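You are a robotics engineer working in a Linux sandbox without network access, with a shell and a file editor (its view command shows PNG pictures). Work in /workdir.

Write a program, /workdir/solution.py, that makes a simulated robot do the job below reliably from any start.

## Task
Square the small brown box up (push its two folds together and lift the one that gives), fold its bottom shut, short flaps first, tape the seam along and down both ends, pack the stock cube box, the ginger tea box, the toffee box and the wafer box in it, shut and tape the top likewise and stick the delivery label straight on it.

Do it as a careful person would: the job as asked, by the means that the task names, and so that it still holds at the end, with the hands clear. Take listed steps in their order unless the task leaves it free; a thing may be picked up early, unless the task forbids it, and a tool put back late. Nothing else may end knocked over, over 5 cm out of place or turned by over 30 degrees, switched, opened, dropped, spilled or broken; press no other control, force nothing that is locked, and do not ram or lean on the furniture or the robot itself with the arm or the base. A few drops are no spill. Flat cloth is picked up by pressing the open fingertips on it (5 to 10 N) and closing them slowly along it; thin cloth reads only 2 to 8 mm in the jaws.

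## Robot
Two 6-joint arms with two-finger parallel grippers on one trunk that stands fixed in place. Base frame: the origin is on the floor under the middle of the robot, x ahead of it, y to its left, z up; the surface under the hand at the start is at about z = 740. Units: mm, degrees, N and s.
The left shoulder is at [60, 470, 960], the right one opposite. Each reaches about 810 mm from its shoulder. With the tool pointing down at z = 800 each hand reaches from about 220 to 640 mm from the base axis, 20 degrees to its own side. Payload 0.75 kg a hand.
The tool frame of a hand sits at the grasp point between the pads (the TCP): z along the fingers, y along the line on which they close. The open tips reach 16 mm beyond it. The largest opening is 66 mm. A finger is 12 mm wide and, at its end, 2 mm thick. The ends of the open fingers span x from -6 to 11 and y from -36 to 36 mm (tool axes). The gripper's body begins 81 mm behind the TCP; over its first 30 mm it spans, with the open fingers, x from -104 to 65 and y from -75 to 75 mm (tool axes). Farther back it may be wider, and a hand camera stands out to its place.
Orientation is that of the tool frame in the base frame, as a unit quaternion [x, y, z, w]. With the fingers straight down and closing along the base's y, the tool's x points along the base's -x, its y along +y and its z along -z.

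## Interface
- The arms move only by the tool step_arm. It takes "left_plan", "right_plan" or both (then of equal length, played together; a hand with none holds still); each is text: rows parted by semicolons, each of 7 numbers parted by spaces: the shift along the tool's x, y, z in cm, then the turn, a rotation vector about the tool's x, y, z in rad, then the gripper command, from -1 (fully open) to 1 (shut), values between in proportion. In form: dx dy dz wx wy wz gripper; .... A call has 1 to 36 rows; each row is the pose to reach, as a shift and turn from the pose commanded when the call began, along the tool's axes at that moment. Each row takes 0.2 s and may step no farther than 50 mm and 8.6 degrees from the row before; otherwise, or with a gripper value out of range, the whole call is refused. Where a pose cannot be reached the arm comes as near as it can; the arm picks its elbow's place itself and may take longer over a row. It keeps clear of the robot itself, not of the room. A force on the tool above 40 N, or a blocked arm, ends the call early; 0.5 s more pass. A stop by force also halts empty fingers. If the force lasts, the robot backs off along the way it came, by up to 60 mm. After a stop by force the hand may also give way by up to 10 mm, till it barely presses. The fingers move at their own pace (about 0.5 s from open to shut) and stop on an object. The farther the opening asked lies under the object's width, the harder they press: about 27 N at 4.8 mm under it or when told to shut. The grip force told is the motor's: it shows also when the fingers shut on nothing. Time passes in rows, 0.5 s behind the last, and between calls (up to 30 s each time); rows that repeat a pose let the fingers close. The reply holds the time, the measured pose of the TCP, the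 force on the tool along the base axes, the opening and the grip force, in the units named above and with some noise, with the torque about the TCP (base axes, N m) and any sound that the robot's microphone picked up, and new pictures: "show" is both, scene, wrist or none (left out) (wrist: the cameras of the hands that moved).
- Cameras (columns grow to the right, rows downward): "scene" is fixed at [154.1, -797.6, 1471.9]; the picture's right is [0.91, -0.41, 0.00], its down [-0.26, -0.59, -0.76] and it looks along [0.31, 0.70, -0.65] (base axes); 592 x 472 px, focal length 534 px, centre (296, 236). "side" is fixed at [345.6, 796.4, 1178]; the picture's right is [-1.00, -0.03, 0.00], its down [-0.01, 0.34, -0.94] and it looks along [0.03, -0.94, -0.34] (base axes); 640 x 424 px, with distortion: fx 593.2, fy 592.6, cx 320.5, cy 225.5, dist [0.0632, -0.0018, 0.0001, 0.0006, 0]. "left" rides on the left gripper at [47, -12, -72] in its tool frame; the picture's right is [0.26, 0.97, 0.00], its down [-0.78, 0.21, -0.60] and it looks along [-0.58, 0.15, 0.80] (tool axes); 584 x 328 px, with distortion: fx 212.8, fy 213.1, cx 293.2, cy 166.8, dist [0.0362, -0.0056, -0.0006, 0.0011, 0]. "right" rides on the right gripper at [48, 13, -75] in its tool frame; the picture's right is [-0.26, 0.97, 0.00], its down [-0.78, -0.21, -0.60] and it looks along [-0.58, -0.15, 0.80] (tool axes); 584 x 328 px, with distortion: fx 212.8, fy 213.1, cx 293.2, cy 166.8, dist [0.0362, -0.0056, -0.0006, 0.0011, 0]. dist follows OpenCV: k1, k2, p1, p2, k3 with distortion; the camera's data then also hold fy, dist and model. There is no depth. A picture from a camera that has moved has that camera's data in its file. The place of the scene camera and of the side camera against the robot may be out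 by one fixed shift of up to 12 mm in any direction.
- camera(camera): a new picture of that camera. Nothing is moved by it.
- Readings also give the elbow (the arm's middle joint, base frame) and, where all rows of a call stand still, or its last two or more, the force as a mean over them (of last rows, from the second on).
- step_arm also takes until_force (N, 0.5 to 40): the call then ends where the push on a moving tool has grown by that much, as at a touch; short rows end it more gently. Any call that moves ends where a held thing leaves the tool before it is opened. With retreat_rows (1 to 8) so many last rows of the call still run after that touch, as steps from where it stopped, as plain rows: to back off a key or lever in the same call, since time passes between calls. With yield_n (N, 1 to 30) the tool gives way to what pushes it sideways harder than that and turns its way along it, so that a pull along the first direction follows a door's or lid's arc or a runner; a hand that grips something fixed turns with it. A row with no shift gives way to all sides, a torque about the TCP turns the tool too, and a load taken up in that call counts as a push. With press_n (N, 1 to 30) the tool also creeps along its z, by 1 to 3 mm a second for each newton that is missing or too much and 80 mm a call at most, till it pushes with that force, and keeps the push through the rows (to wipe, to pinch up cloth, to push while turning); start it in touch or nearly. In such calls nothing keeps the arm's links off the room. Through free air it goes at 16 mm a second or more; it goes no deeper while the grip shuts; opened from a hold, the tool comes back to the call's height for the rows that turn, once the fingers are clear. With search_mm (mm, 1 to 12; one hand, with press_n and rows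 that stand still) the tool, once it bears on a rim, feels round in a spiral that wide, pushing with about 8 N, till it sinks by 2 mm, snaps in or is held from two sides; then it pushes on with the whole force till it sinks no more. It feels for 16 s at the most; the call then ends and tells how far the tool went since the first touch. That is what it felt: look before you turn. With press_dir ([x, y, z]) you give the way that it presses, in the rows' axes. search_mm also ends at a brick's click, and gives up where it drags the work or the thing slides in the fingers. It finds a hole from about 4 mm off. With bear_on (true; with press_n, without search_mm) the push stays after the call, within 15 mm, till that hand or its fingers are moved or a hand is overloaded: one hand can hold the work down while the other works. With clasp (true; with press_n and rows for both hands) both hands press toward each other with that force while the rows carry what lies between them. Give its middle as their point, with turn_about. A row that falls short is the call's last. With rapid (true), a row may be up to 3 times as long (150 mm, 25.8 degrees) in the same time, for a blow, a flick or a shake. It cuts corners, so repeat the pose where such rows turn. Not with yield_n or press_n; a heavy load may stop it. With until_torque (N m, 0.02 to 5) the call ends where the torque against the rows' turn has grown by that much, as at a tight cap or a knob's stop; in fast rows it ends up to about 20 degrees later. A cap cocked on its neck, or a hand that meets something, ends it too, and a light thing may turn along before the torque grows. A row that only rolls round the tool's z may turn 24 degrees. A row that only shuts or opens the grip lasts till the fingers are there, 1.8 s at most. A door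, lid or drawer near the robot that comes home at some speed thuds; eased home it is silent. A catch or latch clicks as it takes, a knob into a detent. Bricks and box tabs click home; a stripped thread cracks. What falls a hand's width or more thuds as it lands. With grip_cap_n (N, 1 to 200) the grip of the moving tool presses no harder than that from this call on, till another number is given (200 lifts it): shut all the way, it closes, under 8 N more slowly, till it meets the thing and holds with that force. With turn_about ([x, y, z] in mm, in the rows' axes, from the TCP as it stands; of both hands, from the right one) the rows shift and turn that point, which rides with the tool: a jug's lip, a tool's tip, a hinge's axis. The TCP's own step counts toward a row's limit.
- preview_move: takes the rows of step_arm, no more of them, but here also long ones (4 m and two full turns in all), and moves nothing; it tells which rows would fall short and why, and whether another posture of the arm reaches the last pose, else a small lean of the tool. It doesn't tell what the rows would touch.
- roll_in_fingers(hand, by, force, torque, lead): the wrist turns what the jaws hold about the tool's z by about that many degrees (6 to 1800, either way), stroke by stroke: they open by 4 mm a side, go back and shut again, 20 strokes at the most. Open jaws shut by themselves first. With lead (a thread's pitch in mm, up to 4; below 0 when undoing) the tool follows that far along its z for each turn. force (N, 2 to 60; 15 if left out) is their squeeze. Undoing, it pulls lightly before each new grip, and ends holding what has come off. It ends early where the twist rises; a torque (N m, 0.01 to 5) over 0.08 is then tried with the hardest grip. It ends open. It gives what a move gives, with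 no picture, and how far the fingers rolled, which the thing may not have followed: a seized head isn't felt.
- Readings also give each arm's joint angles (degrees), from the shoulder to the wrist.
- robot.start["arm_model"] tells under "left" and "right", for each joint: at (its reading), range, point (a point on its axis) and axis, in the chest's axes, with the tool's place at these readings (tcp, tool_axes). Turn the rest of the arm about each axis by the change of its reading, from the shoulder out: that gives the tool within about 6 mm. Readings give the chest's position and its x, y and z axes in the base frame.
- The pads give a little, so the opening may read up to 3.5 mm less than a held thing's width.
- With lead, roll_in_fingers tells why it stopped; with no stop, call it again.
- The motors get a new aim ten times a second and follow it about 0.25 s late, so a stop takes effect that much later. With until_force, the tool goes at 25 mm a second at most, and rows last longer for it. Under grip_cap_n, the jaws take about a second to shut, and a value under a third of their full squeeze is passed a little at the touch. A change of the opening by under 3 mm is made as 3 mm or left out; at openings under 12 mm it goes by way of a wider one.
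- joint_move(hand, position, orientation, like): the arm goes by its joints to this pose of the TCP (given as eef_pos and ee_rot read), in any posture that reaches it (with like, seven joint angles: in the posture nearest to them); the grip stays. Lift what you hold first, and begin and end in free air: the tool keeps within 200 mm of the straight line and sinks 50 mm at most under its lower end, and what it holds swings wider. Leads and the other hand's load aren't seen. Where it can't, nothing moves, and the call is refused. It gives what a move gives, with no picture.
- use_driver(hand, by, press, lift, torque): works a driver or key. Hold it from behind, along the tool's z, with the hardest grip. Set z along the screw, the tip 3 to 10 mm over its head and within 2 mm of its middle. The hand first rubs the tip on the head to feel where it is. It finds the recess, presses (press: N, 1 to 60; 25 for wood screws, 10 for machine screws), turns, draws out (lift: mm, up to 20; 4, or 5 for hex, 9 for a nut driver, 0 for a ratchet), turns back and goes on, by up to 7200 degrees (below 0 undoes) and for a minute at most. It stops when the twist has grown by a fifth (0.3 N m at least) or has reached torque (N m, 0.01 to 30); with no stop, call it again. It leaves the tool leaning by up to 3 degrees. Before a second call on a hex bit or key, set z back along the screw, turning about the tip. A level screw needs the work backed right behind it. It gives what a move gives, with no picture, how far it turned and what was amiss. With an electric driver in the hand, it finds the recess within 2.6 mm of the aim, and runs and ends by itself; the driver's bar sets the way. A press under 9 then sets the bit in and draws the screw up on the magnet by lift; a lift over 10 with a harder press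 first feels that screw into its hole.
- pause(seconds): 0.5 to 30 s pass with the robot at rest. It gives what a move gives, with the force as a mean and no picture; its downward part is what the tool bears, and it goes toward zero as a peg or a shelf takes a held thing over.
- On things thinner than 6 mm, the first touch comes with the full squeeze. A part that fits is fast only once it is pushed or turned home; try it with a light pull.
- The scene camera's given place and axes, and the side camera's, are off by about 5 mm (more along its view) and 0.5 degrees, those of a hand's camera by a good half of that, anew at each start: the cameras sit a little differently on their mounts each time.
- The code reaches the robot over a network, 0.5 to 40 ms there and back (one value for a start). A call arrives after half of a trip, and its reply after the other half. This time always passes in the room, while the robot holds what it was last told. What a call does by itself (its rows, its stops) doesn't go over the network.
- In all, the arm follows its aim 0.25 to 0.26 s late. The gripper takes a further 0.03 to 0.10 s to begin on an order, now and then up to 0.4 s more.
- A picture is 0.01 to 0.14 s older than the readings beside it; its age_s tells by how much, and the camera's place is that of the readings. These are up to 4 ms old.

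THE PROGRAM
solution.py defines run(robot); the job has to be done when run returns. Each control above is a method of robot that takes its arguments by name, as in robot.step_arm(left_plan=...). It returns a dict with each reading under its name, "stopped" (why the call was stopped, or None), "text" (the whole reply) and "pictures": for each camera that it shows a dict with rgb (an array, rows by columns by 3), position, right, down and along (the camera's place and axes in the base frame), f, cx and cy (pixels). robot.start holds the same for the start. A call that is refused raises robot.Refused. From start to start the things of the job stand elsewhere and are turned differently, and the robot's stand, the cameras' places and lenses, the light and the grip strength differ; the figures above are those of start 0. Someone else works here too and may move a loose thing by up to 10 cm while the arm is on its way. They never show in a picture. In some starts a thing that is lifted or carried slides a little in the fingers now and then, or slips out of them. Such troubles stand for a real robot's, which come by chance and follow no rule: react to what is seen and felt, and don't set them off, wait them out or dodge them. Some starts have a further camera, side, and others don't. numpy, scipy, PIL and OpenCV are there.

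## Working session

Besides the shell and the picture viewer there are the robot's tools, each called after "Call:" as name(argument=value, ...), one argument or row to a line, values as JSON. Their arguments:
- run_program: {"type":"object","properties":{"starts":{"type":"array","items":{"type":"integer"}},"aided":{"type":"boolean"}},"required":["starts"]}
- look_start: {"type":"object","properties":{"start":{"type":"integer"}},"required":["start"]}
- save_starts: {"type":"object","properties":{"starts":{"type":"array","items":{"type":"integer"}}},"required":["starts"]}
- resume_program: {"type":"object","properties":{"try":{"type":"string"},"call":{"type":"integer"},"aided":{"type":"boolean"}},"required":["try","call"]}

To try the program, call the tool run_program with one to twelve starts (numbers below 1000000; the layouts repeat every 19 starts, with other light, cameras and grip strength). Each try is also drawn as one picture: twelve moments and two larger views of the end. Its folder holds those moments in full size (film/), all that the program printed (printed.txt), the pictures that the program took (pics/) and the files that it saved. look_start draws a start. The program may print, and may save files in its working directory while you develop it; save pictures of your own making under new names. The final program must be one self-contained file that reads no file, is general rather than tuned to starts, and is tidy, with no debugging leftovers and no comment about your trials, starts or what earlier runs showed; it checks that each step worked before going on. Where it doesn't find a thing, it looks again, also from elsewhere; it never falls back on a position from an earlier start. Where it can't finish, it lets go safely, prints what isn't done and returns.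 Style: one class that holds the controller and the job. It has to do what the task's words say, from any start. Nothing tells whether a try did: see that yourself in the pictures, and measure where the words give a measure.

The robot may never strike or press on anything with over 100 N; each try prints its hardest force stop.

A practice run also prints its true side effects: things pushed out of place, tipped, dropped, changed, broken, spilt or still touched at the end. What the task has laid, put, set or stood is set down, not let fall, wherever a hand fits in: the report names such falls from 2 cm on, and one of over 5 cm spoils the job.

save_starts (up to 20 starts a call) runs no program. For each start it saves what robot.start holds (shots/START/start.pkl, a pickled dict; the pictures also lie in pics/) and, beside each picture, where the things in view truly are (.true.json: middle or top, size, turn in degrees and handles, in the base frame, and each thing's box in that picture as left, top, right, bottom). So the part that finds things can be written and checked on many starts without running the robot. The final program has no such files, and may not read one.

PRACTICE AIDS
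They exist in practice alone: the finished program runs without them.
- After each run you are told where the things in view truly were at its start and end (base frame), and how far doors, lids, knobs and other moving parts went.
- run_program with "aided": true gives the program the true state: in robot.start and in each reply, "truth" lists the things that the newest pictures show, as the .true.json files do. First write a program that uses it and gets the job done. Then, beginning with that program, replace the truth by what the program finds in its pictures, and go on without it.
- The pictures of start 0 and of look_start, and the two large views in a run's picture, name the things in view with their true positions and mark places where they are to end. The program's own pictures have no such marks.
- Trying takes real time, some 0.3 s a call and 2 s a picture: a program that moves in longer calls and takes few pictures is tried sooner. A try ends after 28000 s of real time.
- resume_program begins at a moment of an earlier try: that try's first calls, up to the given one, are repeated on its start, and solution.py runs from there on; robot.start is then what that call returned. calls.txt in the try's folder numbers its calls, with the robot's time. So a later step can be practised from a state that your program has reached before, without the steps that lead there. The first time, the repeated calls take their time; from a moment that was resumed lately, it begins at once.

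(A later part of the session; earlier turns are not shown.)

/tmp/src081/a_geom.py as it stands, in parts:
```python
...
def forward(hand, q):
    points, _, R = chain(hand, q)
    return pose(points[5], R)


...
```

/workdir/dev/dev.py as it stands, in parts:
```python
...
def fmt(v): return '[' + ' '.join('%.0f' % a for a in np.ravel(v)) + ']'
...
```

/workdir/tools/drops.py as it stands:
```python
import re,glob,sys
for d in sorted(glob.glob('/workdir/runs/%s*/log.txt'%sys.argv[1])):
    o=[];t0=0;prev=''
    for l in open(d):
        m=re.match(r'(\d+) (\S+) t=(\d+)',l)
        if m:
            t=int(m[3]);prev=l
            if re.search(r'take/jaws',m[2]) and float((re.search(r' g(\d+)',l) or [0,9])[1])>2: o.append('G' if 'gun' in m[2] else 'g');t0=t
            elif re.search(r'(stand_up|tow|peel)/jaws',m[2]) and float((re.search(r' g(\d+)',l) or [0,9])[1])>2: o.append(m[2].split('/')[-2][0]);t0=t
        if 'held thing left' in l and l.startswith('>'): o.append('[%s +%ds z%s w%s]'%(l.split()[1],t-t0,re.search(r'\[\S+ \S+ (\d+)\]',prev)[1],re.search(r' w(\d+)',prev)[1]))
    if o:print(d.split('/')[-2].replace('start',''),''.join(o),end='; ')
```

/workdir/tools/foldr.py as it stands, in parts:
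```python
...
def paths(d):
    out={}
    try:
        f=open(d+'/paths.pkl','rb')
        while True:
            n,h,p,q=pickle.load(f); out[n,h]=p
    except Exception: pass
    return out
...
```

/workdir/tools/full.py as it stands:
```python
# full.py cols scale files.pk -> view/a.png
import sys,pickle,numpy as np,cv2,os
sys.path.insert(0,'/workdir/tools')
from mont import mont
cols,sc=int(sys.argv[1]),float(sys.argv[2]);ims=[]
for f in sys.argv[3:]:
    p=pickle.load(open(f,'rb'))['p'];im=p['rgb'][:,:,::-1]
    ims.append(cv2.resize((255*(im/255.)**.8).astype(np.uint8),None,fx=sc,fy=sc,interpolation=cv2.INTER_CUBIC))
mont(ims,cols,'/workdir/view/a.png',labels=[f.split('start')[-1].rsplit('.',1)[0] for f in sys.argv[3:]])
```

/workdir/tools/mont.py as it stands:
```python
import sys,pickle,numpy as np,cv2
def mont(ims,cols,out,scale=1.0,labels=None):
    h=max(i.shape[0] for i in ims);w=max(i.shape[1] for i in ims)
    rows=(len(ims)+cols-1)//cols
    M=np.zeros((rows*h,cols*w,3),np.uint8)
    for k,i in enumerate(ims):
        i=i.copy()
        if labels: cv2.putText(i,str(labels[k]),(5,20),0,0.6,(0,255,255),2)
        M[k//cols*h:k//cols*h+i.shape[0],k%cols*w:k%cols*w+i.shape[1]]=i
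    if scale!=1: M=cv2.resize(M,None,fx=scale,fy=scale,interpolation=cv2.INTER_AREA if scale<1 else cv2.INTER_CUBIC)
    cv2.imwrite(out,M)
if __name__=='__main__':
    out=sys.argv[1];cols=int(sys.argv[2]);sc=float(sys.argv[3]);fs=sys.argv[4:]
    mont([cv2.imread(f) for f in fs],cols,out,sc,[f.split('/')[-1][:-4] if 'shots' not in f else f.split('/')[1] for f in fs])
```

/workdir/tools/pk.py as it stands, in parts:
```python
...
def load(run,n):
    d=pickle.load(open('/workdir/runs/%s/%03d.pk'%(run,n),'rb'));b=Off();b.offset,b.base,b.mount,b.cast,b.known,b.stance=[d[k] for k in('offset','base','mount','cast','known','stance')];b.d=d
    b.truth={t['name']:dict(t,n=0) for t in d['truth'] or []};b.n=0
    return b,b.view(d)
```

```bash
cd /workdir && ./lg 084_start85 318 326 XXX | cut -c1-200; ./lg 084_start85 264 268 XXX | cut -c1-200; python3 tools/drops.py 08[14]; echo; python3 tools/drops.py 079; echo; cat src/c_ctrl.py | sed -n 8,400p
```

```text
318 lift_goods/take:1344 R [277 -4 768] e[0 0 -2] F[-2 -4 2]
319 take/jaws:1345 R [279 -4 768] e[2 0 -2] F[-2 -5 1] w47.6 g6
320 pack/lift_goods:1407 R [266 -9 876] e[-1 -2 -3] F[0 -1 -3] w47.6 toffe [277 -10 865] y-165 t0
321 reach/travel:1042 R [185 52 975] e[-26 56 -66] F[0 0 1] w19.6 toffe [671 464 16] y-146 t0
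> 321 heard: thud, thud, thud
> 321 stopped in row 8 (right hand): the held thing left the tool
322 travel/anchor:1020 L [299 451 1090] e[-1 1 0] F[1 -1 1]
323 travel/anchor:1020 R [185 52 975] e[0 0 0] F[0 -1 -1]
TROUBLE 323 pack 3 of the goods RuntimeError('a move was stopped in row 8 (right hand): the held thing left the tool
MARK T324 call 324
325 let_go/jaws:2129 R [185 52 975] e[0 0 0] F[0 1 -1] g0
326 go_to_any/travel:1029 L [299 451 1090] e[-1 1 0] F[1 -1 1]
264 pack/lift_goods:1407 R [272 -3 834] e[5 3 -53] F[0 0 0] w24.0 ginge [287 -7 760] y-165 t0
> 264 stopped in row 5 (right hand): the held thing left the tool
265 lift_goods/anchor:1002 L [300 452 1092] e[0 2 2] F[2 0 3]
266 lift_goods/anchor:1002 R [272 -3 834] e[0 0 0] F[1 0 -1]
TROUBLE 266 pack 2 of the goods RuntimeError('a move was stopped in row 5 (right hand): the held thing left the tool
MARK T267 call 267
268 let_go/jaws:2129 R [272 -3 834] e[0 0 0] F[0 0 -1] w65.6 g0
081_58 sGgggggggtGp; 081_59 gggsGgggggggtGp; 081_60 sG[136 +67s z970 w0]; 081_62 gsGggggggggGp; 081_64 stttttGgggggggGp; 081_65 ggsGgggggggtG[457 +129s z826 w0]p; 081_67 sGgggggggtGp; 081_68 gsGG[193 +124s z925 w0]; 081_70 ggsGggggggtGp; 081_73 ggsGggggggggtGp; 081_74 ggsGgggggggtGp; 081_75 gsGggggggtGp; 084_76 gsGggggggggtGp; 084_78 gg[81 +2s z804 w37]gggggsGgggggggtGp; 084_80 sGgggggggg[336 +3s z835 w31]ggggggtGp; 084_82 ggsGggggggggtGp; 084_84 ggsG; 084_85 gsGggg[264 +2s z834 w24]ggg[321 +6s z975 w19]; 084_87 gsGGGgggggggtGp; 084_88 gsGggggggtGp; 084_89 ggsGggggggtGp; 084_90 sGg[210 +3s z849 w24]gg[247 +3s z835 w18]ggggggggg[383 +2s z805 w34]g[406 +2s z776 w42]ggggtGp; 084_91 ggstGgggggggtGp; 084_92 ggsGggggggggtG; 
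079_21 ggggstGGgggggggtGp; 079_25 gg[74 +3s z834 w23]gsGggggggggttGp; 079_28 gsGgggggggtGp; 079_38 gsGggggggggtGp; 079_42 sGggggggggtGp; 079_46 ggsGG; 079_49 gsGGG; 079_50 gsGggggggtGp; 079_52 sGggggggggtGp; 079_53 ggstGgggggggtGp; 079_54 ggsGGGggggggggtGp; 079_56 gsGG; 

def least(merits):
    """The least of some merits; once one is hopeless, the rest are not worked out."""
    found = BEST
    for merit in merits:
        found = min(found, merit)
        if found < WORST:
            break
    return found


def crossing(a, b):
    """The corners of a joint path from a to b. Where the wrist comes straight, no other joint moves."""
    if a[4] * b[4] >= 0:
        return [a, b]
    straight = a + (b - a) * a[4] / (a[4] - b[4])
    return [a, *[straight + np.sign(a[4]) * bend * np.eye(6)[4] for bend in (.16, .035, -.095, -.16)], b]


class Packer:
    """The two arms, what is known of the table, and the job."""

    def __init__(self, robot):
        self.robot = robot
        self.reading = robot.start
        self.random = np.random.default_rng(0)
        # Calibration: joint offsets, shift of the arm's base, pose of the camera on the hand.
        self.offset = {h: np.zeros(6) for h in SIDE}
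        self.base = {h: np.zeros(3) for h in SIDE}
        self.mount = dict(MOUNT)
        self.cast = {}
        # Control: wanted joint readings, their last direction, a correction, and the pose last commanded.
        self.wanted = {h: self.joints(h) for h in SIDE}
        self.way = {h: np.zeros(6) for h in SIDE}
        self.trim = {h: np.zeros(6) for h in SIDE}
        self.load = {h: np.zeros(4) for h in SIDE}
        self.command = {h: forward(h, q - lag(h, q, 0, self.load[h])) for h, q in self.wanted.items()}
        self.opening = {h: OPEN for h in SIDE}
        self.adrift = set()
        # The room: each thing's numbers and blocks, balls round what each hand holds, and the hands that are at work.
        self.known = {}
        self.stance = 'flat'
        self.table = None
        self.solids = {'stand': [block(pose(), [-200, -800, 700], [STAND, 800, 836])],
                       'shoulders': [block(pose(p), [-90, -90, -150], [ahead, 90, top])
                                     for p in SHOULDER.values() for ahead, top in ((80, 50), (108, -70))]}
        self.held = {h: np.zeros((0, 4)) for h in SIDE}
        self.holding = {}
        self.busy = set()
        self.heard = ''
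        # The job: where the box is shut and filled and the gun belongs, how gun and label are held, what is packed or has fallen.
        self.bench = self.filling = self.gun_home = self.grip = self.pinch = None
        self.seat = np.zeros(5)
        self.packed, self.dropped = {}, {}
        self.setbacks = 0

    # -------------------------------------------------------------- where the arms are

    def joints(self, hand):
        return np.radians(np.delete(self.reading[hand + '_joint angles'], 2))

    def tool(self, hand, q):
        return shifted(forward(hand, q + self.offset[hand]), self.base[hand])

    def at(self, hand):
        return self.tool(hand, self.joints(hand))

    def aim(self, hand):
        return self.tool(hand, self.wanted[hand])

    def pressing(self, hand, direction):
        """How far a hand is held back from its aim: about 2 mm for each newton."""
        return (self.aim(hand) - self.at(hand))[:3, 3] @ direction

    def postures(self, hand, T):
        found = [q - self.offset[hand] for q in inverse(hand, shifted(T, -self.base[hand]))]
        return [q for q in found if (q > JOINT_LOW).all() and (q < JOINT_HIGH).all()]

    def balls(self, hand, path, opening=None, held=None):
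        """Centres (postures x balls x 3) and radii of the balls round an arm, its hand and its load."""
        if opening is None:
            opening = self.reading[hand + '_width'] if hand in self.holding else self.opening[hand]
        points, _, R = chain(hand, np.atleast_2d(path) + self.offset[hand])
        points = points + self.base[hand]
        local = np.vstack([hand_balls(hand, opening), self.held[hand] if held is None else held])
        share = np.linspace(.15, 1, 6)[:, None]
        fore = points[:, 4:5] + share * (points[:, 2:3] - points[:, 4:5])
        centres = points[:, 5:6] + local[:, :3] @ R.transpose(0, 2, 1)
        return np.concatenate([centres, fore], 1), np.r_[local[:, 3], [36] * 6]

    def obstacles(self, ignore=()):
        return [solid for name in self.solids if name not in ignore for solid in self.solids[name]]

    def arm_gap(self, hand, path):
        """For each posture, the distance to the other arm."""
        (centres, radii), (theirs, sizes) = self.balls(hand, path), self.balls(OTHER[hand], self.wanted[OTHER[hand]])
        square = (centres ** 2).sum(-1)[..., None] + (theirs[0] ** 2).sum(-1) - 2 * centres @ theirs[0].T
        return ((np.sqrt(np.maximum(square, 0)) - sizes).min(-1) - radii).min(1)

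    def clearance(self, hand, path, ignore=(), opening=None, held=None):
        """For each posture, the least distance to the table, the things on it and the other arm."""
        centres, radii = self.balls(hand, path, opening, held)
        room = np.full(centres.shape[:2], 999.0) if 'table' in ignore else centres[..., 2] - TABLE
        for solid in self.obstacles(ignore):
            room = np.minimum(room, block_distance(centres, solid))
        room = (room - radii).min(1)
        return room if 'arm' in ignore else np.minimum(room, self.arm_gap(hand, path) - 15)

    # -------------------------------------------------------------- planning

    def follow(self, hand, q, poses, counts):
        """The joint path from q along straight lines through poses, or None if the arm cannot follow."""
        path, start = [q], self.tool(hand, q)
        for T, count in zip(poses, counts):
            done, step = 0.0, 1 / count
            while done < 1 - 1e-9:
                found = self.postures(hand, between(start, T, min(1, done + step)))
                found = [f for f in found if np.abs(f - path[-1]).max() < .25]
                if found:
                    path.append(found[0])
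                    done, step = done + step, min(2 * step, 1 / count)
                elif step * count > .2:
                    step /= 2
                else:
                    return None
            start = T

    @staticmethod
    def counts(start, poses, mm, deg):
        steps = [apart(A, B) for A, B in zip([start] + poses, poses)]
        return [max(1, math.ceil(max(far / mm, turn / deg))) for far, turn in steps]

    def ways(self, hand, poses):
        """The joint paths, one for each posture of the wrist that can do it, through these poses."""
        counts = self.counts(poses[0], poses[1:], 30, 7)
        paths = [self.follow(hand, q, poses[1:], counts) for q in self.postures(hand, poses[0])]
        return [p for p in paths if p is not None]

    @staticmethod
    def ease(path):
        """Degrees to spare along a path: to the joint ends, a stretched elbow and a straight wrist."""
        return math.degrees(min((path - JOINT_LOW).min(), (JOINT_HIGH - path).min(), path[:, 2].min() - .4,
                                np.abs(path[:, 4]).min() + .05))

    def rate(self, hand, poses, ignore=(), opening=None, held=None, load=None):
        """The merit (BEST at most) of the best joint path through poses, and that path."""
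        best = (-999, None)
        for path in self.ways(hand, poses):
            spare = STRENGTH - burden(hand, path, self.load[hand] if load is None else load)[:, 1].max()
            ease, room = min(self.ease(path), 10 * spare), self.clearance(hand, path, (*ignore, 'arm'), opening, held).min()
            merit = min(ease, 15) + min(room, 12) + 4 * min(ease - 4, 0) + 4 * min(room - 1, 0)
            merit -= .3 * np.abs(path[0] - self.wanted[hand]).sum()
            best = max(best, (merit, path), key=lambda r: r[0])
        return best

    @staticmethod
    def best(options, merit):
        """Of options (cost, ...), the one whose merit less its cost is greatest, without its cost; and its merit."""
        score, found = -9999, (None, -999)
        for cost, *option in sorted(options, key=lambda o: o[0]):
            if score >= BEST - 2 - cost:
                break
            value = merit(*option)
            if value - cost > score:
                score, found = value - cost, (option, value)
        return found

    def choose(self, hand, script, options, ignore=(), opening=None):
        """The poses that a script gives for the best of its options, and their merit."""
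        option, merit = self.best(options, lambda *o: self.rate(hand, script(*o), ignore, opening)[0])
        return script(*option), merit

    def route(self, hand, start, goal):
        """Corners of a joint path between two postures that keeps clear of everything and spares load and shoulder."""
        ends, scale = np.array([start, goal]), np.array([500, 500, 400, 200, 250, 120])
        at_ends, margin = self.clearance(hand, ends), 22

        def length(a, b):
            return np.linalg.norm((a - b) * scale, axis=-1)

        def lever(path):
            return np.abs(np.cross(self.load[hand][:3], chain(hand, path)[2][:, 2])[:, 1]).max()

        def strain(path):
            return burden(hand, path, self.load[hand])[:, 1].max()

        def free(a, b):
            path = np.vstack([np.linspace(c, d, int(length(c, d) / 12) + 2) for c, d in itertools.pairwise(crossing(a, b))])
            if lever(path) > max(lever(ends) + 1, 16) or strain(path) > max(strain(ends) + .05, STRENGTH - 1):
                return False
            needed = np.minimum((at_ends - 2 + margin / 150 * length(path[:, None], ends)).min(1), margin)
            return (self.clearance(hand, path) >= needed).all()

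        if free(start, goal):
            return [start, goal]
        trees = [[[start]], [[goal]]]
        for attempt in range(1600):
            mine, theirs, margin = trees[attempt % 2], trees[1 - attempt % 2], min(22, 28 - attempt / 70)
            branch = mine[self.random.integers(len(mine))]
            new = branch[-1] + self.random.uniform(0, .4) * (theirs[0][0] - branch[-1])
            new = new + (self.random.normal(size=6) - [0, 1, .5, 0, 0, 0]) * self.random.uniform(20, 110) / scale
            new = np.clip(new, np.maximum(JOINT_LOW, [-1, -.9, .5, -9, -9, -9]), np.minimum(JOINT_HIGH, [1.8, 9, 2.7, 9, 9, 9]))
            if abs(new[4]) < .2 or not free(branch[-1], new):
                continue
            mine.append(branch + [new])
            nearest = min(theirs, key=lambda b: length(b[-1], new) * self.random.uniform(.6, 1))
            if free(new, nearest[-1]):
                corners = (mine[-1] + nearest[::-1])[::1 - 2 * (attempt % 2)]
                short = [0]
                while short[-1] < len(corners) - 1:
                    short.append(next(k for k in range(len(corners) - 1, short[-1], -1)
                                      if k == short[-1] + 1 or free(corners[short[-1]], corners[k])))
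                return [corners[k] for k in short]
        raise RuntimeError('the %s arm has no free way' % hand)

    # -------------------------------------------------------------- moving

    def call(self, control, **arguments):
        reply = getattr(self.robot, control)(**arguments)
        if 'clock' in reply:
            self.reading = reply
        self.heard += ''.join(line for line in reply['text'].split('\n') if line.startswith('heard'))
        return reply

    def play(self, paths, **options):
        """Plays joint paths of equal length, aiming past sag and friction, and tells whether the arms kept to them.

        After a mere jolt it goes on.
        """
        first = stops = 0
        while first < len(next(iter(paths.values()))):
            plans = {hand + '_plan': self.rows(hand, path[first:first + 36]) for hand, path in paths.items()}
            reply = self.call('step_arm', **plans, **options)
            if not reply['stopped'] and 'out of reach' not in reply['text']:
                first, paths = first + 36, {hand: self.as_gone(hand, path) for hand, path in paths.items()}
                continue
            jolt = re.search(r'row (\d+).*(held thing left|passed its limit)', reply['text'])
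            first, stops = first + (int(jolt[1]) - 1 if jolt else 0), stops + 1
            harmless = jolt and stops < 3 and all(not self.lost(hand) and apart(self.at(hand), self.tool(hand, path[first]))[0] < 30
                                                  for hand, path in paths.items())
            for hand in paths:
                q = self.wanted[hand] = self.joints(hand)
                self.command[hand] = forward(hand, q - .5 * lag(hand, q, 0, self.load[hand]))
                self.way[hand], self.trim[hand] = np.zeros(6), np.zeros(6)
            for hand in SIDE:
                self.anchor(hand)
            if not reply['stopped']:
                return False
            if not harmless:
                raise RuntimeError('a move was %s' % reply['stopped'])
        return True

    def as_gone(self, hand, path):
        """A nearly straight wrist may bend the other way instead of rolling round. Then the path goes on that way."""
        rolled = (self.joints(hand) - self.wanted[hand]) * [0, 0, 0, 1, 0, 1]
        if abs(rolled[3]) > np.pi / 2:
            *path, self.wanted[hand] = np.array([*path, self.wanted[hand]]) * [1, 1, 1, 1, -1, 1] + np.pi * np.sign(rolled)
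        return path

    def anchor(self, hand):
        """Rows build on the last command, which a stop leaves in doubt: this sets it outright, where the robot allows it."""
        aim = self.wanted[hand] + self.trim[hand] - lag(hand, self.wanted[hand], self.way[hand], self.load[hand])
        T = forward(hand, aim)
        try:
            self.call('joint_move', hand=hand, position=T[:3, 3].tolist(), like=np.insert(np.degrees(aim), 2, 0).tolist(),
                      orientation=Rotation.from_matrix(T[:3, :3]).as_quat().tolist())
            self.command[hand] = T
            self.adrift.discard(hand)
        except self.robot.Refused:
            self.adrift.add(hand)

    def rows(self, hand, path):
        origin, rows = inv(self.command[hand]), []
        for q in path:
            self.way[hand] = np.clip(self.way[hand] + np.degrees(q - self.wanted[hand]) / .1, -1, 1)
            self.wanted[hand] = q
            self.trim[hand] = self.trim[hand] * (self.trim[hand] * self.way[hand] > 0)
            aim = forward(hand, q + self.trim[hand] - lag(hand, q, self.way[hand], self.load[hand]))
            far, turn = apart(self.command[hand], aim)
            self.command[hand] = between(self.command[hand], aim, 1 / max(far / 49, turn / 8.4, 1))
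            step = origin @ self.command[hand]
            row = [*step[:3, 3] / 10, *rotvec(step[:3, :3]), 1 if hand in self.holding else 1 - 2 * self.opening[hand] / OPEN]
            rows.append(' '.join('%.6f' % v for v in row))
        return ';'.join(rows)

    def move(self, targets, mm=24, deg=5, **options):
        """Moves hands along straight lines, each to a pose or through a list of poses, mm and deg a row."""
        targets = {h: [T] if isinstance(T, np.ndarray) else list(T) for h, T in targets.items()}
        counts = np.max([self.counts(self.aim(h), T, mm, deg) for h, T in targets.items()], 0)
        paths = {h: [self.wanted[h]] for h in targets}
        for leg, count in enumerate(counts):
            for count in (count, 2 * count, 4 * count):
                legs = {h: self.follow(h, paths[h][-1], [T[leg]], [count]) for h, T in targets.items()}
                if any(p is None for p in legs.values()):
                    raise RuntimeError('a move is out of reach')
                if len({len(p) for p in legs.values()}) == 1:
                    break
            for hand, path in legs.items():
                paths[hand] += list(path[1:]) + [path[-1]] * (max(map(len, legs.values())) - len(path))
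        if not self.play({h: p[1:] for h, p in paths.items()}, **options):
            raise RuntimeError('an arm could not follow')

    def travel(self, hand, goal, tries=3):
        """Takes an arm round whatever is in its way to a posture, more slowly if it carries something.

        With a load that would tip, the wrist changes sides where the forearm is level.
        """
        self.trim[hand], ends, path = np.zeros(6), [self.wanted[hand], goal], []
        if self.load[hand][:3].any() and ends[0][4] * goal[4] < 0:
            ends[1:1] = [np.r_[.3, -.35, 2.15, np.sign(q[3:5]) * [1.57, .2], .5 - 1.57 * np.sign(q[3])] for q in ends]
        stops = [q for a, b in zip(ends[::2], ends[1::2]) for q in self.route(hand, a, b)]
        for a, b in [leg for pair in itertools.pairwise(stops) for leg in itertools.pairwise(crossing(*pair))]:
            poses = [forward(hand, q) for q in np.linspace(a, b, 13)]
            far, turn = 12 * np.max([apart(*pair) for pair in itertools.pairwise(poses)], 0)
            count = math.ceil(max(far / 36, turn / 6.8, np.abs(a - b).max() / .2, .5) / (.65 if hand in self.holding else 1))
            shares = (.3, *range(1, count), count - .3) if np.delete(a - b, 4).any() else ()
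            path += [a + (b - a) * k / count for k in (*shares, count)]
        if not self.play({hand: path + [goal]}) or not np.allclose(self.wanted[hand], goal):
            if tries == 1:
                raise RuntimeError('the %s arm could not follow' % hand)
            self.travel(hand, goal, tries - 1)
        elif hand in self.adrift:
            self.anchor(hand)

    def go_to_any(self, hand, postures, plain=0):
        """Travels to the nearest of some postures; plain is how much it counts that the forearm is not rolled."""
        self.travel(hand, min(postures, key=lambda q: np.abs(q - self.wanted[hand]).sum() + plain * abs(q[3])))

    def park(self, hand):
        rest = pose([300, 450 * SIDE[hand], 1090], rot(EY, -25) @ DOWN)
        self.go_to_any(hand, [q for roll in range(0, 360, 45) for q in self.postures(hand, rest @ pose(R=rot(UP, roll)))])

    def reach(self, hand, poses, ignore=()):
        """Travels to the first of some poses, in the posture from which the rest are best followed."""
        merit, path = self.rate(hand, poses, ignore)
        if merit < WORST:
            raise RuntimeError('the %s hand cannot get at its work' % hand)
        if OTHER[hand] not in self.busy and self.arm_gap(hand, path).min() < 50:
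            self.park(OTHER[hand])
        self.travel(hand, path[0])

    def settle(self, *hands):
        """Makes up for what friction still holds the joints back."""
        for hand in hands:
            error = self.wanted[hand] - self.joints(hand)
            self.trim[hand] = self.trim[hand] + np.where(error * self.way[hand] > 0, error, 0)
        self.play({h: [self.wanted[h]] for h in hands})

    def bear(self, hand, force):
        """Lowers a hand until it bears down with this force, and gives how far. Near its shoulder the arm is stiffer."""
        step = max(1.2, (np.linalg.norm((self.aim(hand)[:3, 3] - SHOULDER[hand])[:2]) / 300) ** 2)
        for count in range(1, 16):
            self.move({hand: shifted(self.aim(hand), -step * UP)})
            if self.reading[hand + '_contact_force'][2] > force:
                return count * step
        raise RuntimeError('the %s hand finds nothing to bear on' % hand)

    def jaws(self, hand, opening, rows=2, **options):
        self.opening[hand] = opening
        self.play({hand: [self.wanted[hand]] * rows}, **options)
        return self.reading[hand + '_width']
```

```bash
cd /workdir && cat tools/paths.py tools/ld.py tools/st.py; python3 - <<'EOF'
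exec(open('/workdir/tools/ld.py').read())
f=open('/workdir/runs/084_start85/paths.pkl','rb')
while True:
    try: n,h,p,q=pickle.load(f)
    except EOFError: break
    if n==321:
        for k,a in enumerate(p):
            T=forward(h,a)
            if k<12 or k%4==0: print(k+1,fmt(np.degrees(a)),fmt(T[:3,3]),'z',np.round(T[:3,2],2),'y',np.round(T[:3,1],2))
EOF
python3 tools/full.py 3 0.7 runs/084_start85/317.pk runs/084_start85/324.pk runs/084_start85/329.pk; grep -n "^32[0-2]" -A1 runs/084_start85/calls.txt | cut -c1-200
```

```text
import pickle,sys,numpy as np
np.set_printoptions(precision=0,suppress=True,linewidth=200)
f=open('/workdir/runs/%s/paths.pkl'%sys.argv[1],'rb');a,b=int(sys.argv[2]),int(sys.argv[3]);st=int(sys.argv[4]) if len(sys.argv)>4 else 6
while 1:
    try:n,h,p,q=pickle.load(f)
    except EOFError:break
    if a<=n<=b:
        print(n,h,len(p),'before',np.degrees(q),'path',*[np.degrees(x) for x in [*p[::st],p[-1]]])
import sys,pickle,glob
exec(''.join(open(f).read() for f in sorted(glob.glob('/workdir/src/[a-y]_*.py'))+['/workdir/dev/dev.py']))
def state(run,name):
    b=Dev.__new__(Dev);b.__dict__.update(pickle.load(open('/workdir/runs/%s/%s.pkl'%(run,name),'rb')));return b
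# exec this; state('078_start25','T491') gives a Dry in that state; why(b,hand,poses,ignore,...) tells what limits the merit
exec(open('/workdir/tools/dry4.py').read().split("def one(")[0])
def state(run,k):
    b=Dry(int(run.split('start')[1])%19); b.__dict__.update(pickle.load(open('/workdir/runs/%s/m%s.pkl'%(run,k),'rb'))); pad(b); return b
def why(b,hand,poses,ignore=(),opening=None,held=None,load=None):
    out=[]
    for p in b.ways(hand,poses):
        sp=STRENGTH-burden(hand,p,b.load[hand] if load is None else load)[:,1].max()
        lo,hi=np.degrees(p-JOINT_LOW).min(0),np.degrees(JOINT_HIGH-p).min(0)
        names=[n for n in list(b.solids)+['table'] if n not in ignore]
        cl={n:b.clearance(hand,p,[m for m in list(b.solids)+['table','arm'] if m!=n],opening,held) for n in names};n=min(cl,key=lambda n:cl[n].min())
        out.append('q4%+d lo q%d %.0f hi q%d %.0f elbow %.0f wrist %.0f spare %.1f room %s %.1f at %d/%d'%(np.sign(p[0,4]),lo.argmin(),lo.min(),hi.argmin(),hi.min(),np.degrees(p[:,2].min()-.4),np.degrees(np.abs(p[:,4]).min()+.05),sp,n,cl[n].min(),cl[n].argmin(),len(p)))
    return '%.0f: '%b.rate(hand,poses,ignore,opening,held,load)[0]+' || '.join(out)
1 [67 32 78 -7 68 -121] [273 -20 879] z [ 0.1 -0.  -1. ] y [ 0.2 -1.   0.1]
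2 [68 32 77 -6 69 -121] [265 -13 888] z [ 0.1  0.  -1. ] y [ 0.2 -1.   0. ]
3 [69 31 77 -4 69 -121] [253 -3 900] z [ 0.1  0.1 -1. ] y [ 0.2 -1.  -0. ]
4 [70 30 76 -1 69 -120] [241 7 913] z [ 0.1  0.1 -1. ] y [ 0.2 -1.  -0.1]
5 [70 29 75 1 69 -120] [229 16 927] z [ 0.   0.1 -1. ] y [ 0.2 -1.  -0.1]
6 [71 28 74 3 69 -119] [217 24 941] z [ 0.   0.2 -1. ] y [ 0.2 -1.  -0.2]
7 [72 27 73 5 69 -119] [204 32 955] z [-0.   0.2 -1. ] y [ 0.2 -1.  -0.2]
8 [73 25 73 8 69 -119] [191 39 970] z [-0.1  0.2 -1. ] y [ 0.2 -0.9 -0.3]
9 [74 24 72 10 69 -118] [177 46 985] z [-0.1  0.3 -0.9] y [ 0.2 -0.9 -0.3]
10 [75 23 71 12 69 -118] [164 52 1001] z [-0.1  0.3 -0.9] y [ 0.1 -0.9 -0.3]
11 [75 22 70 14 69 -118] [150 57 1017] z [-0.1  0.4 -0.9] y [ 0.1 -0.9 -0.4]
12 [76 21 69 17 69 -117] [136 61 1034] z [-0.2  0.4 -0.9] y [ 0.1 -0.9 -0.4]
13 [77 20 69 19 69 -117] [122 65 1051] z [-0.2  0.4 -0.9] y [ 0.1 -0.9 -0.5]
17 [79 17 66 26 69 -116] [78 69 1104] z [-0.3  0.5 -0.8] y [ 0.1 -0.8 -0.6]
21 [77 17 67 23 71 -105] [104 59 1090] z [-0.3  0.5 -0.8] y [-0.1 -0.9 -0.5]
25 [74 17 69 21 74 -92] [137 42 1074] z [-0.2  0.4 -0.9] y [-0.3 -0.9 -0.3]
29 [71 17 70 18 76 -78] [169 22 1058] z [-0.2  0.3 -0.9] y [-0.6 -0.8 -0.2]
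33 [68 17 72 15 79 -64] [198 -0 1044] z [-0.2  0.3 -0.9] y [-0.8 -0.6 -0.1]
320:320 874.4 s step_arm
321:321 877.7 s step_arm
322:322 878.5 s joint_move
323-323 879.2 s joint_move
```

View /workdir/view/a.png

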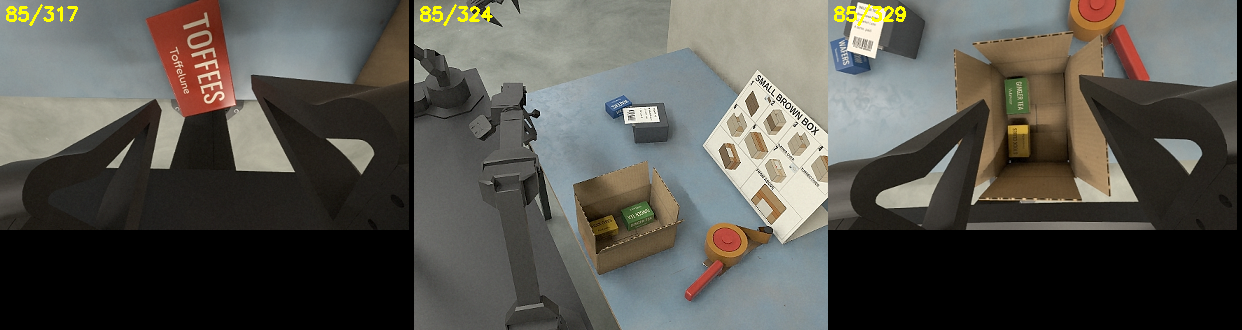

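```bash
cd /workdir && grep TROUBLE runs/084_start78/log.txt | head -3 | sed 's/(the readings.*one//' | cut -c1-330; ./lg 084_start78 79 119 'travel|settle|unmoved|anchor|see/fit' | cut -c1-170; echo ...; ./lg 084_start78 166 182 'settle|unmoved|anchor|see/fit' | cut -c1-190
```

```text
TROUBLE 83 square the box RuntimeError('a move was stopped in row 4 (left hand): the held thing left the tool; the commanded pose is now the measured one') ['square:1602', 'lay_out:1596', 'make_room:1587', '<genexpr>:1587', 'shift_goods:1457', 'lift_goods:1407', 'move:1002', 'play:952']
TROUBLE 118 square the box RuntimeError('the left hand cannot get at its work') ['square:1602', 'lay_out:1596', 'make_room:1587', '<genexpr>:1587', 'shift_goods:1457', 'lift_goods:1403', 'take:1336', 'plan:1332', 'reach:1039']
TROUBLE 180 square the box RuntimeError('a move was stopped in row 12 (left hand): the force on the tool passed its limit at 40 N ') ['square:1615', 'move:1002', 'play:952']
79 square/lay_out/make_room/<genexpr>/shift_goods/lift_goods/take:1344 L [452 -45 768] e[-1 0 -1] F[-7 8 4]
80 square/lay_out/make_room/<genexpr>/shift_goods/lift_goods/take/jaws:1345 L [452 -45 766] e[0 0 -3] F[-5 6 2] w53.3 g4
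81 square/lay_out/make_room/<genexpr>/shift_goods/lift_goods:1407 L [449 -42 804] e[23 -20 -67] F[-2 1 0] w37.2 stock [467 -50 755] y-158 t0
> 81 stopped in row 4 (left hand): the held thing left the tool
TROUBLE 83 square the box RuntimeError('a move was stopped in row 4 (left hand): the held thing left the tool
MARK T84 call 84
85 let_go/jaws:2129 L [448 -42 805] e[0 0 0] F[-2 4 0] g0
86 let_go:2135 L [432 -28 888] e[0 0 -1] F[5 -7 0]
SAW stock cube box [468 -43 23 1] error [1 7 1]
SAW flat [360 -273 -111] error [2 -1 1]
SAW stock cube box [465 -46 23 1] error [-2 4 1]
96 square/lay_out/make_room/<genexpr>/shift_goods/lift_goods/take:1341 L [437 -38 824] e[1 0 2] F[-5 6 1]
99 square/lay_out/make_room/<genexpr>/shift_goods/lift_goods/take:1344 L [451 -50 785] e[0 0 1] F[-5 7 1]
100 square/lay_out/make_room/<genexpr>/shift_goods/lift_goods/take/jaws:1345 L [453 -51 786] e[3 -2 3] F[2 -2 0] g23 stock [477 -68 755] y-148 t0
101 square/lay_out/make_room/<genexpr>/shift_goods/lift_goods/take/jaws:1349 L [453 -51 786] e[3 -2 3] F[-2 3 1] w65.7 g0
102 square/lay_out/make_room/<genexpr>/shift_goods/lift_goods/take:1350 L [424 -29 886] e[0 -1 0] F[5 -5 -1] w65.7
SAW stock cube box [478 -65 32 0] error [1 3 0]
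SAW stock cube box [478 -65 31 0] error [1 3 -1]
110 square/lay_out/make_room/<genexpr>/shift_goods/lift_goods/take:1341 L [447 -57 810] e[1 1 3] F[-4 6 2] w65.7
113 square/lay_out/make_room/<genexpr>/shift_goods/lift_goods/take:1344 L [463 -70 770] e[-1 0 0] F[-6 8 1] w65.7
114 square/lay_out/make_room/<genexpr>/shift_goods/lift_goods/take/jaws:1345 L [468 -72 777] e[4 -2 7] F[1 -2 6] w18.3 g4 small [387 -207 742] y-114 t0 stock [493 -85 755
115 square/lay_out/make_room/<genexpr>/shift_goods/lift_goods/take/jaws:1349 L [466 -70 771] e[2 0 1] F[-3 3 1] g0
116 square/lay_out/make_room/<genexpr>/shift_goods/lift_goods/take:1350 L [431 -49 869] e[1 -1 -1] F[5 -6 -1]
SAW stock cube box [495 -82 37 0] error [2 3 0]
TROUBLE 118 square the box RuntimeError('the left hand cannot get at its work') ['square:1602', 'lay_out:1596', 'make_room:1587', '<genexpr>:1587', 'shift_goods:1457', 'l
MARK T119 call 119
...
SAW flat [369 -194 -111] error [4 -3 1]
167 reach/travel:1042 L [442 1 811] e[-1 1 2] F[-5 5 1]
168 reach/travel:1042 R [315 -346 831] e[1 0 1] F[1 2 2] w65.7
170 square:1608 L [442 -3 755] e[1 1 3] F[-4 5 2] R [316 -346 765] e[2 0 2] F[1 0 2] w65.7
171 square:1610 R [323 -326 765] e[0 -4 1] F[-5 -6 4] small [397 -113 743] y-112 t0
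172 square:1610 R [325 -324 765] e[0 -5 2] F[-6 -9 6]
173 square:1610 R [324 -323 765] e[-1 -6 2] F[-6 -11 7] small [400 -110 743] y-112 t0
174 square:1610 R [326 -321 765] e[-1 -7 2] F[-6 -13 10] small [401 -108 743] y-112 t0
175 square:1610 R [326 -320 765] e[-1 -8 1] F[-9 -15 12]
176 square:1613 R [328 -310 832] e[-4 -11 -4] F[-4 -11 -1] small [404 -103 763] y-113 t10 stock [356 79 755] y-75 t0
177 square:1614 R [349 -281 887] e[0 -26 -3] F[-16 -34 11] small [416 -86 778] y-112 t19 stock [362 94 755] y-73 t0
178 square:1615 L [485 20 754] e[61 73 -25] F[6 -6 2] R [354 -272 902] e[-1 -34 -4] F[1 -1 1] lw 9 small [429 -85 777] y-114 t19 stock [367 104 755] y-68 t0 deliv [585 99 817] y-83 t1
> 178 stopped in row 12 (left hand): the force on the tool passed its limit at 40 N (the readings are from after the stop)
TROUBLE 180 square the box RuntimeError('a move was stopped in row 12 (left hand): the force on the tool passed its limit at 40 N (the readings are from after the stop)
MARK T181 call 181
182 let_go:2135 L [486 49 834] e[0 -1 0] F[5 -5 -3] lw 2 small [426 -92 742] y-114 t0 deliv [585 99 815] y-83 t0
```

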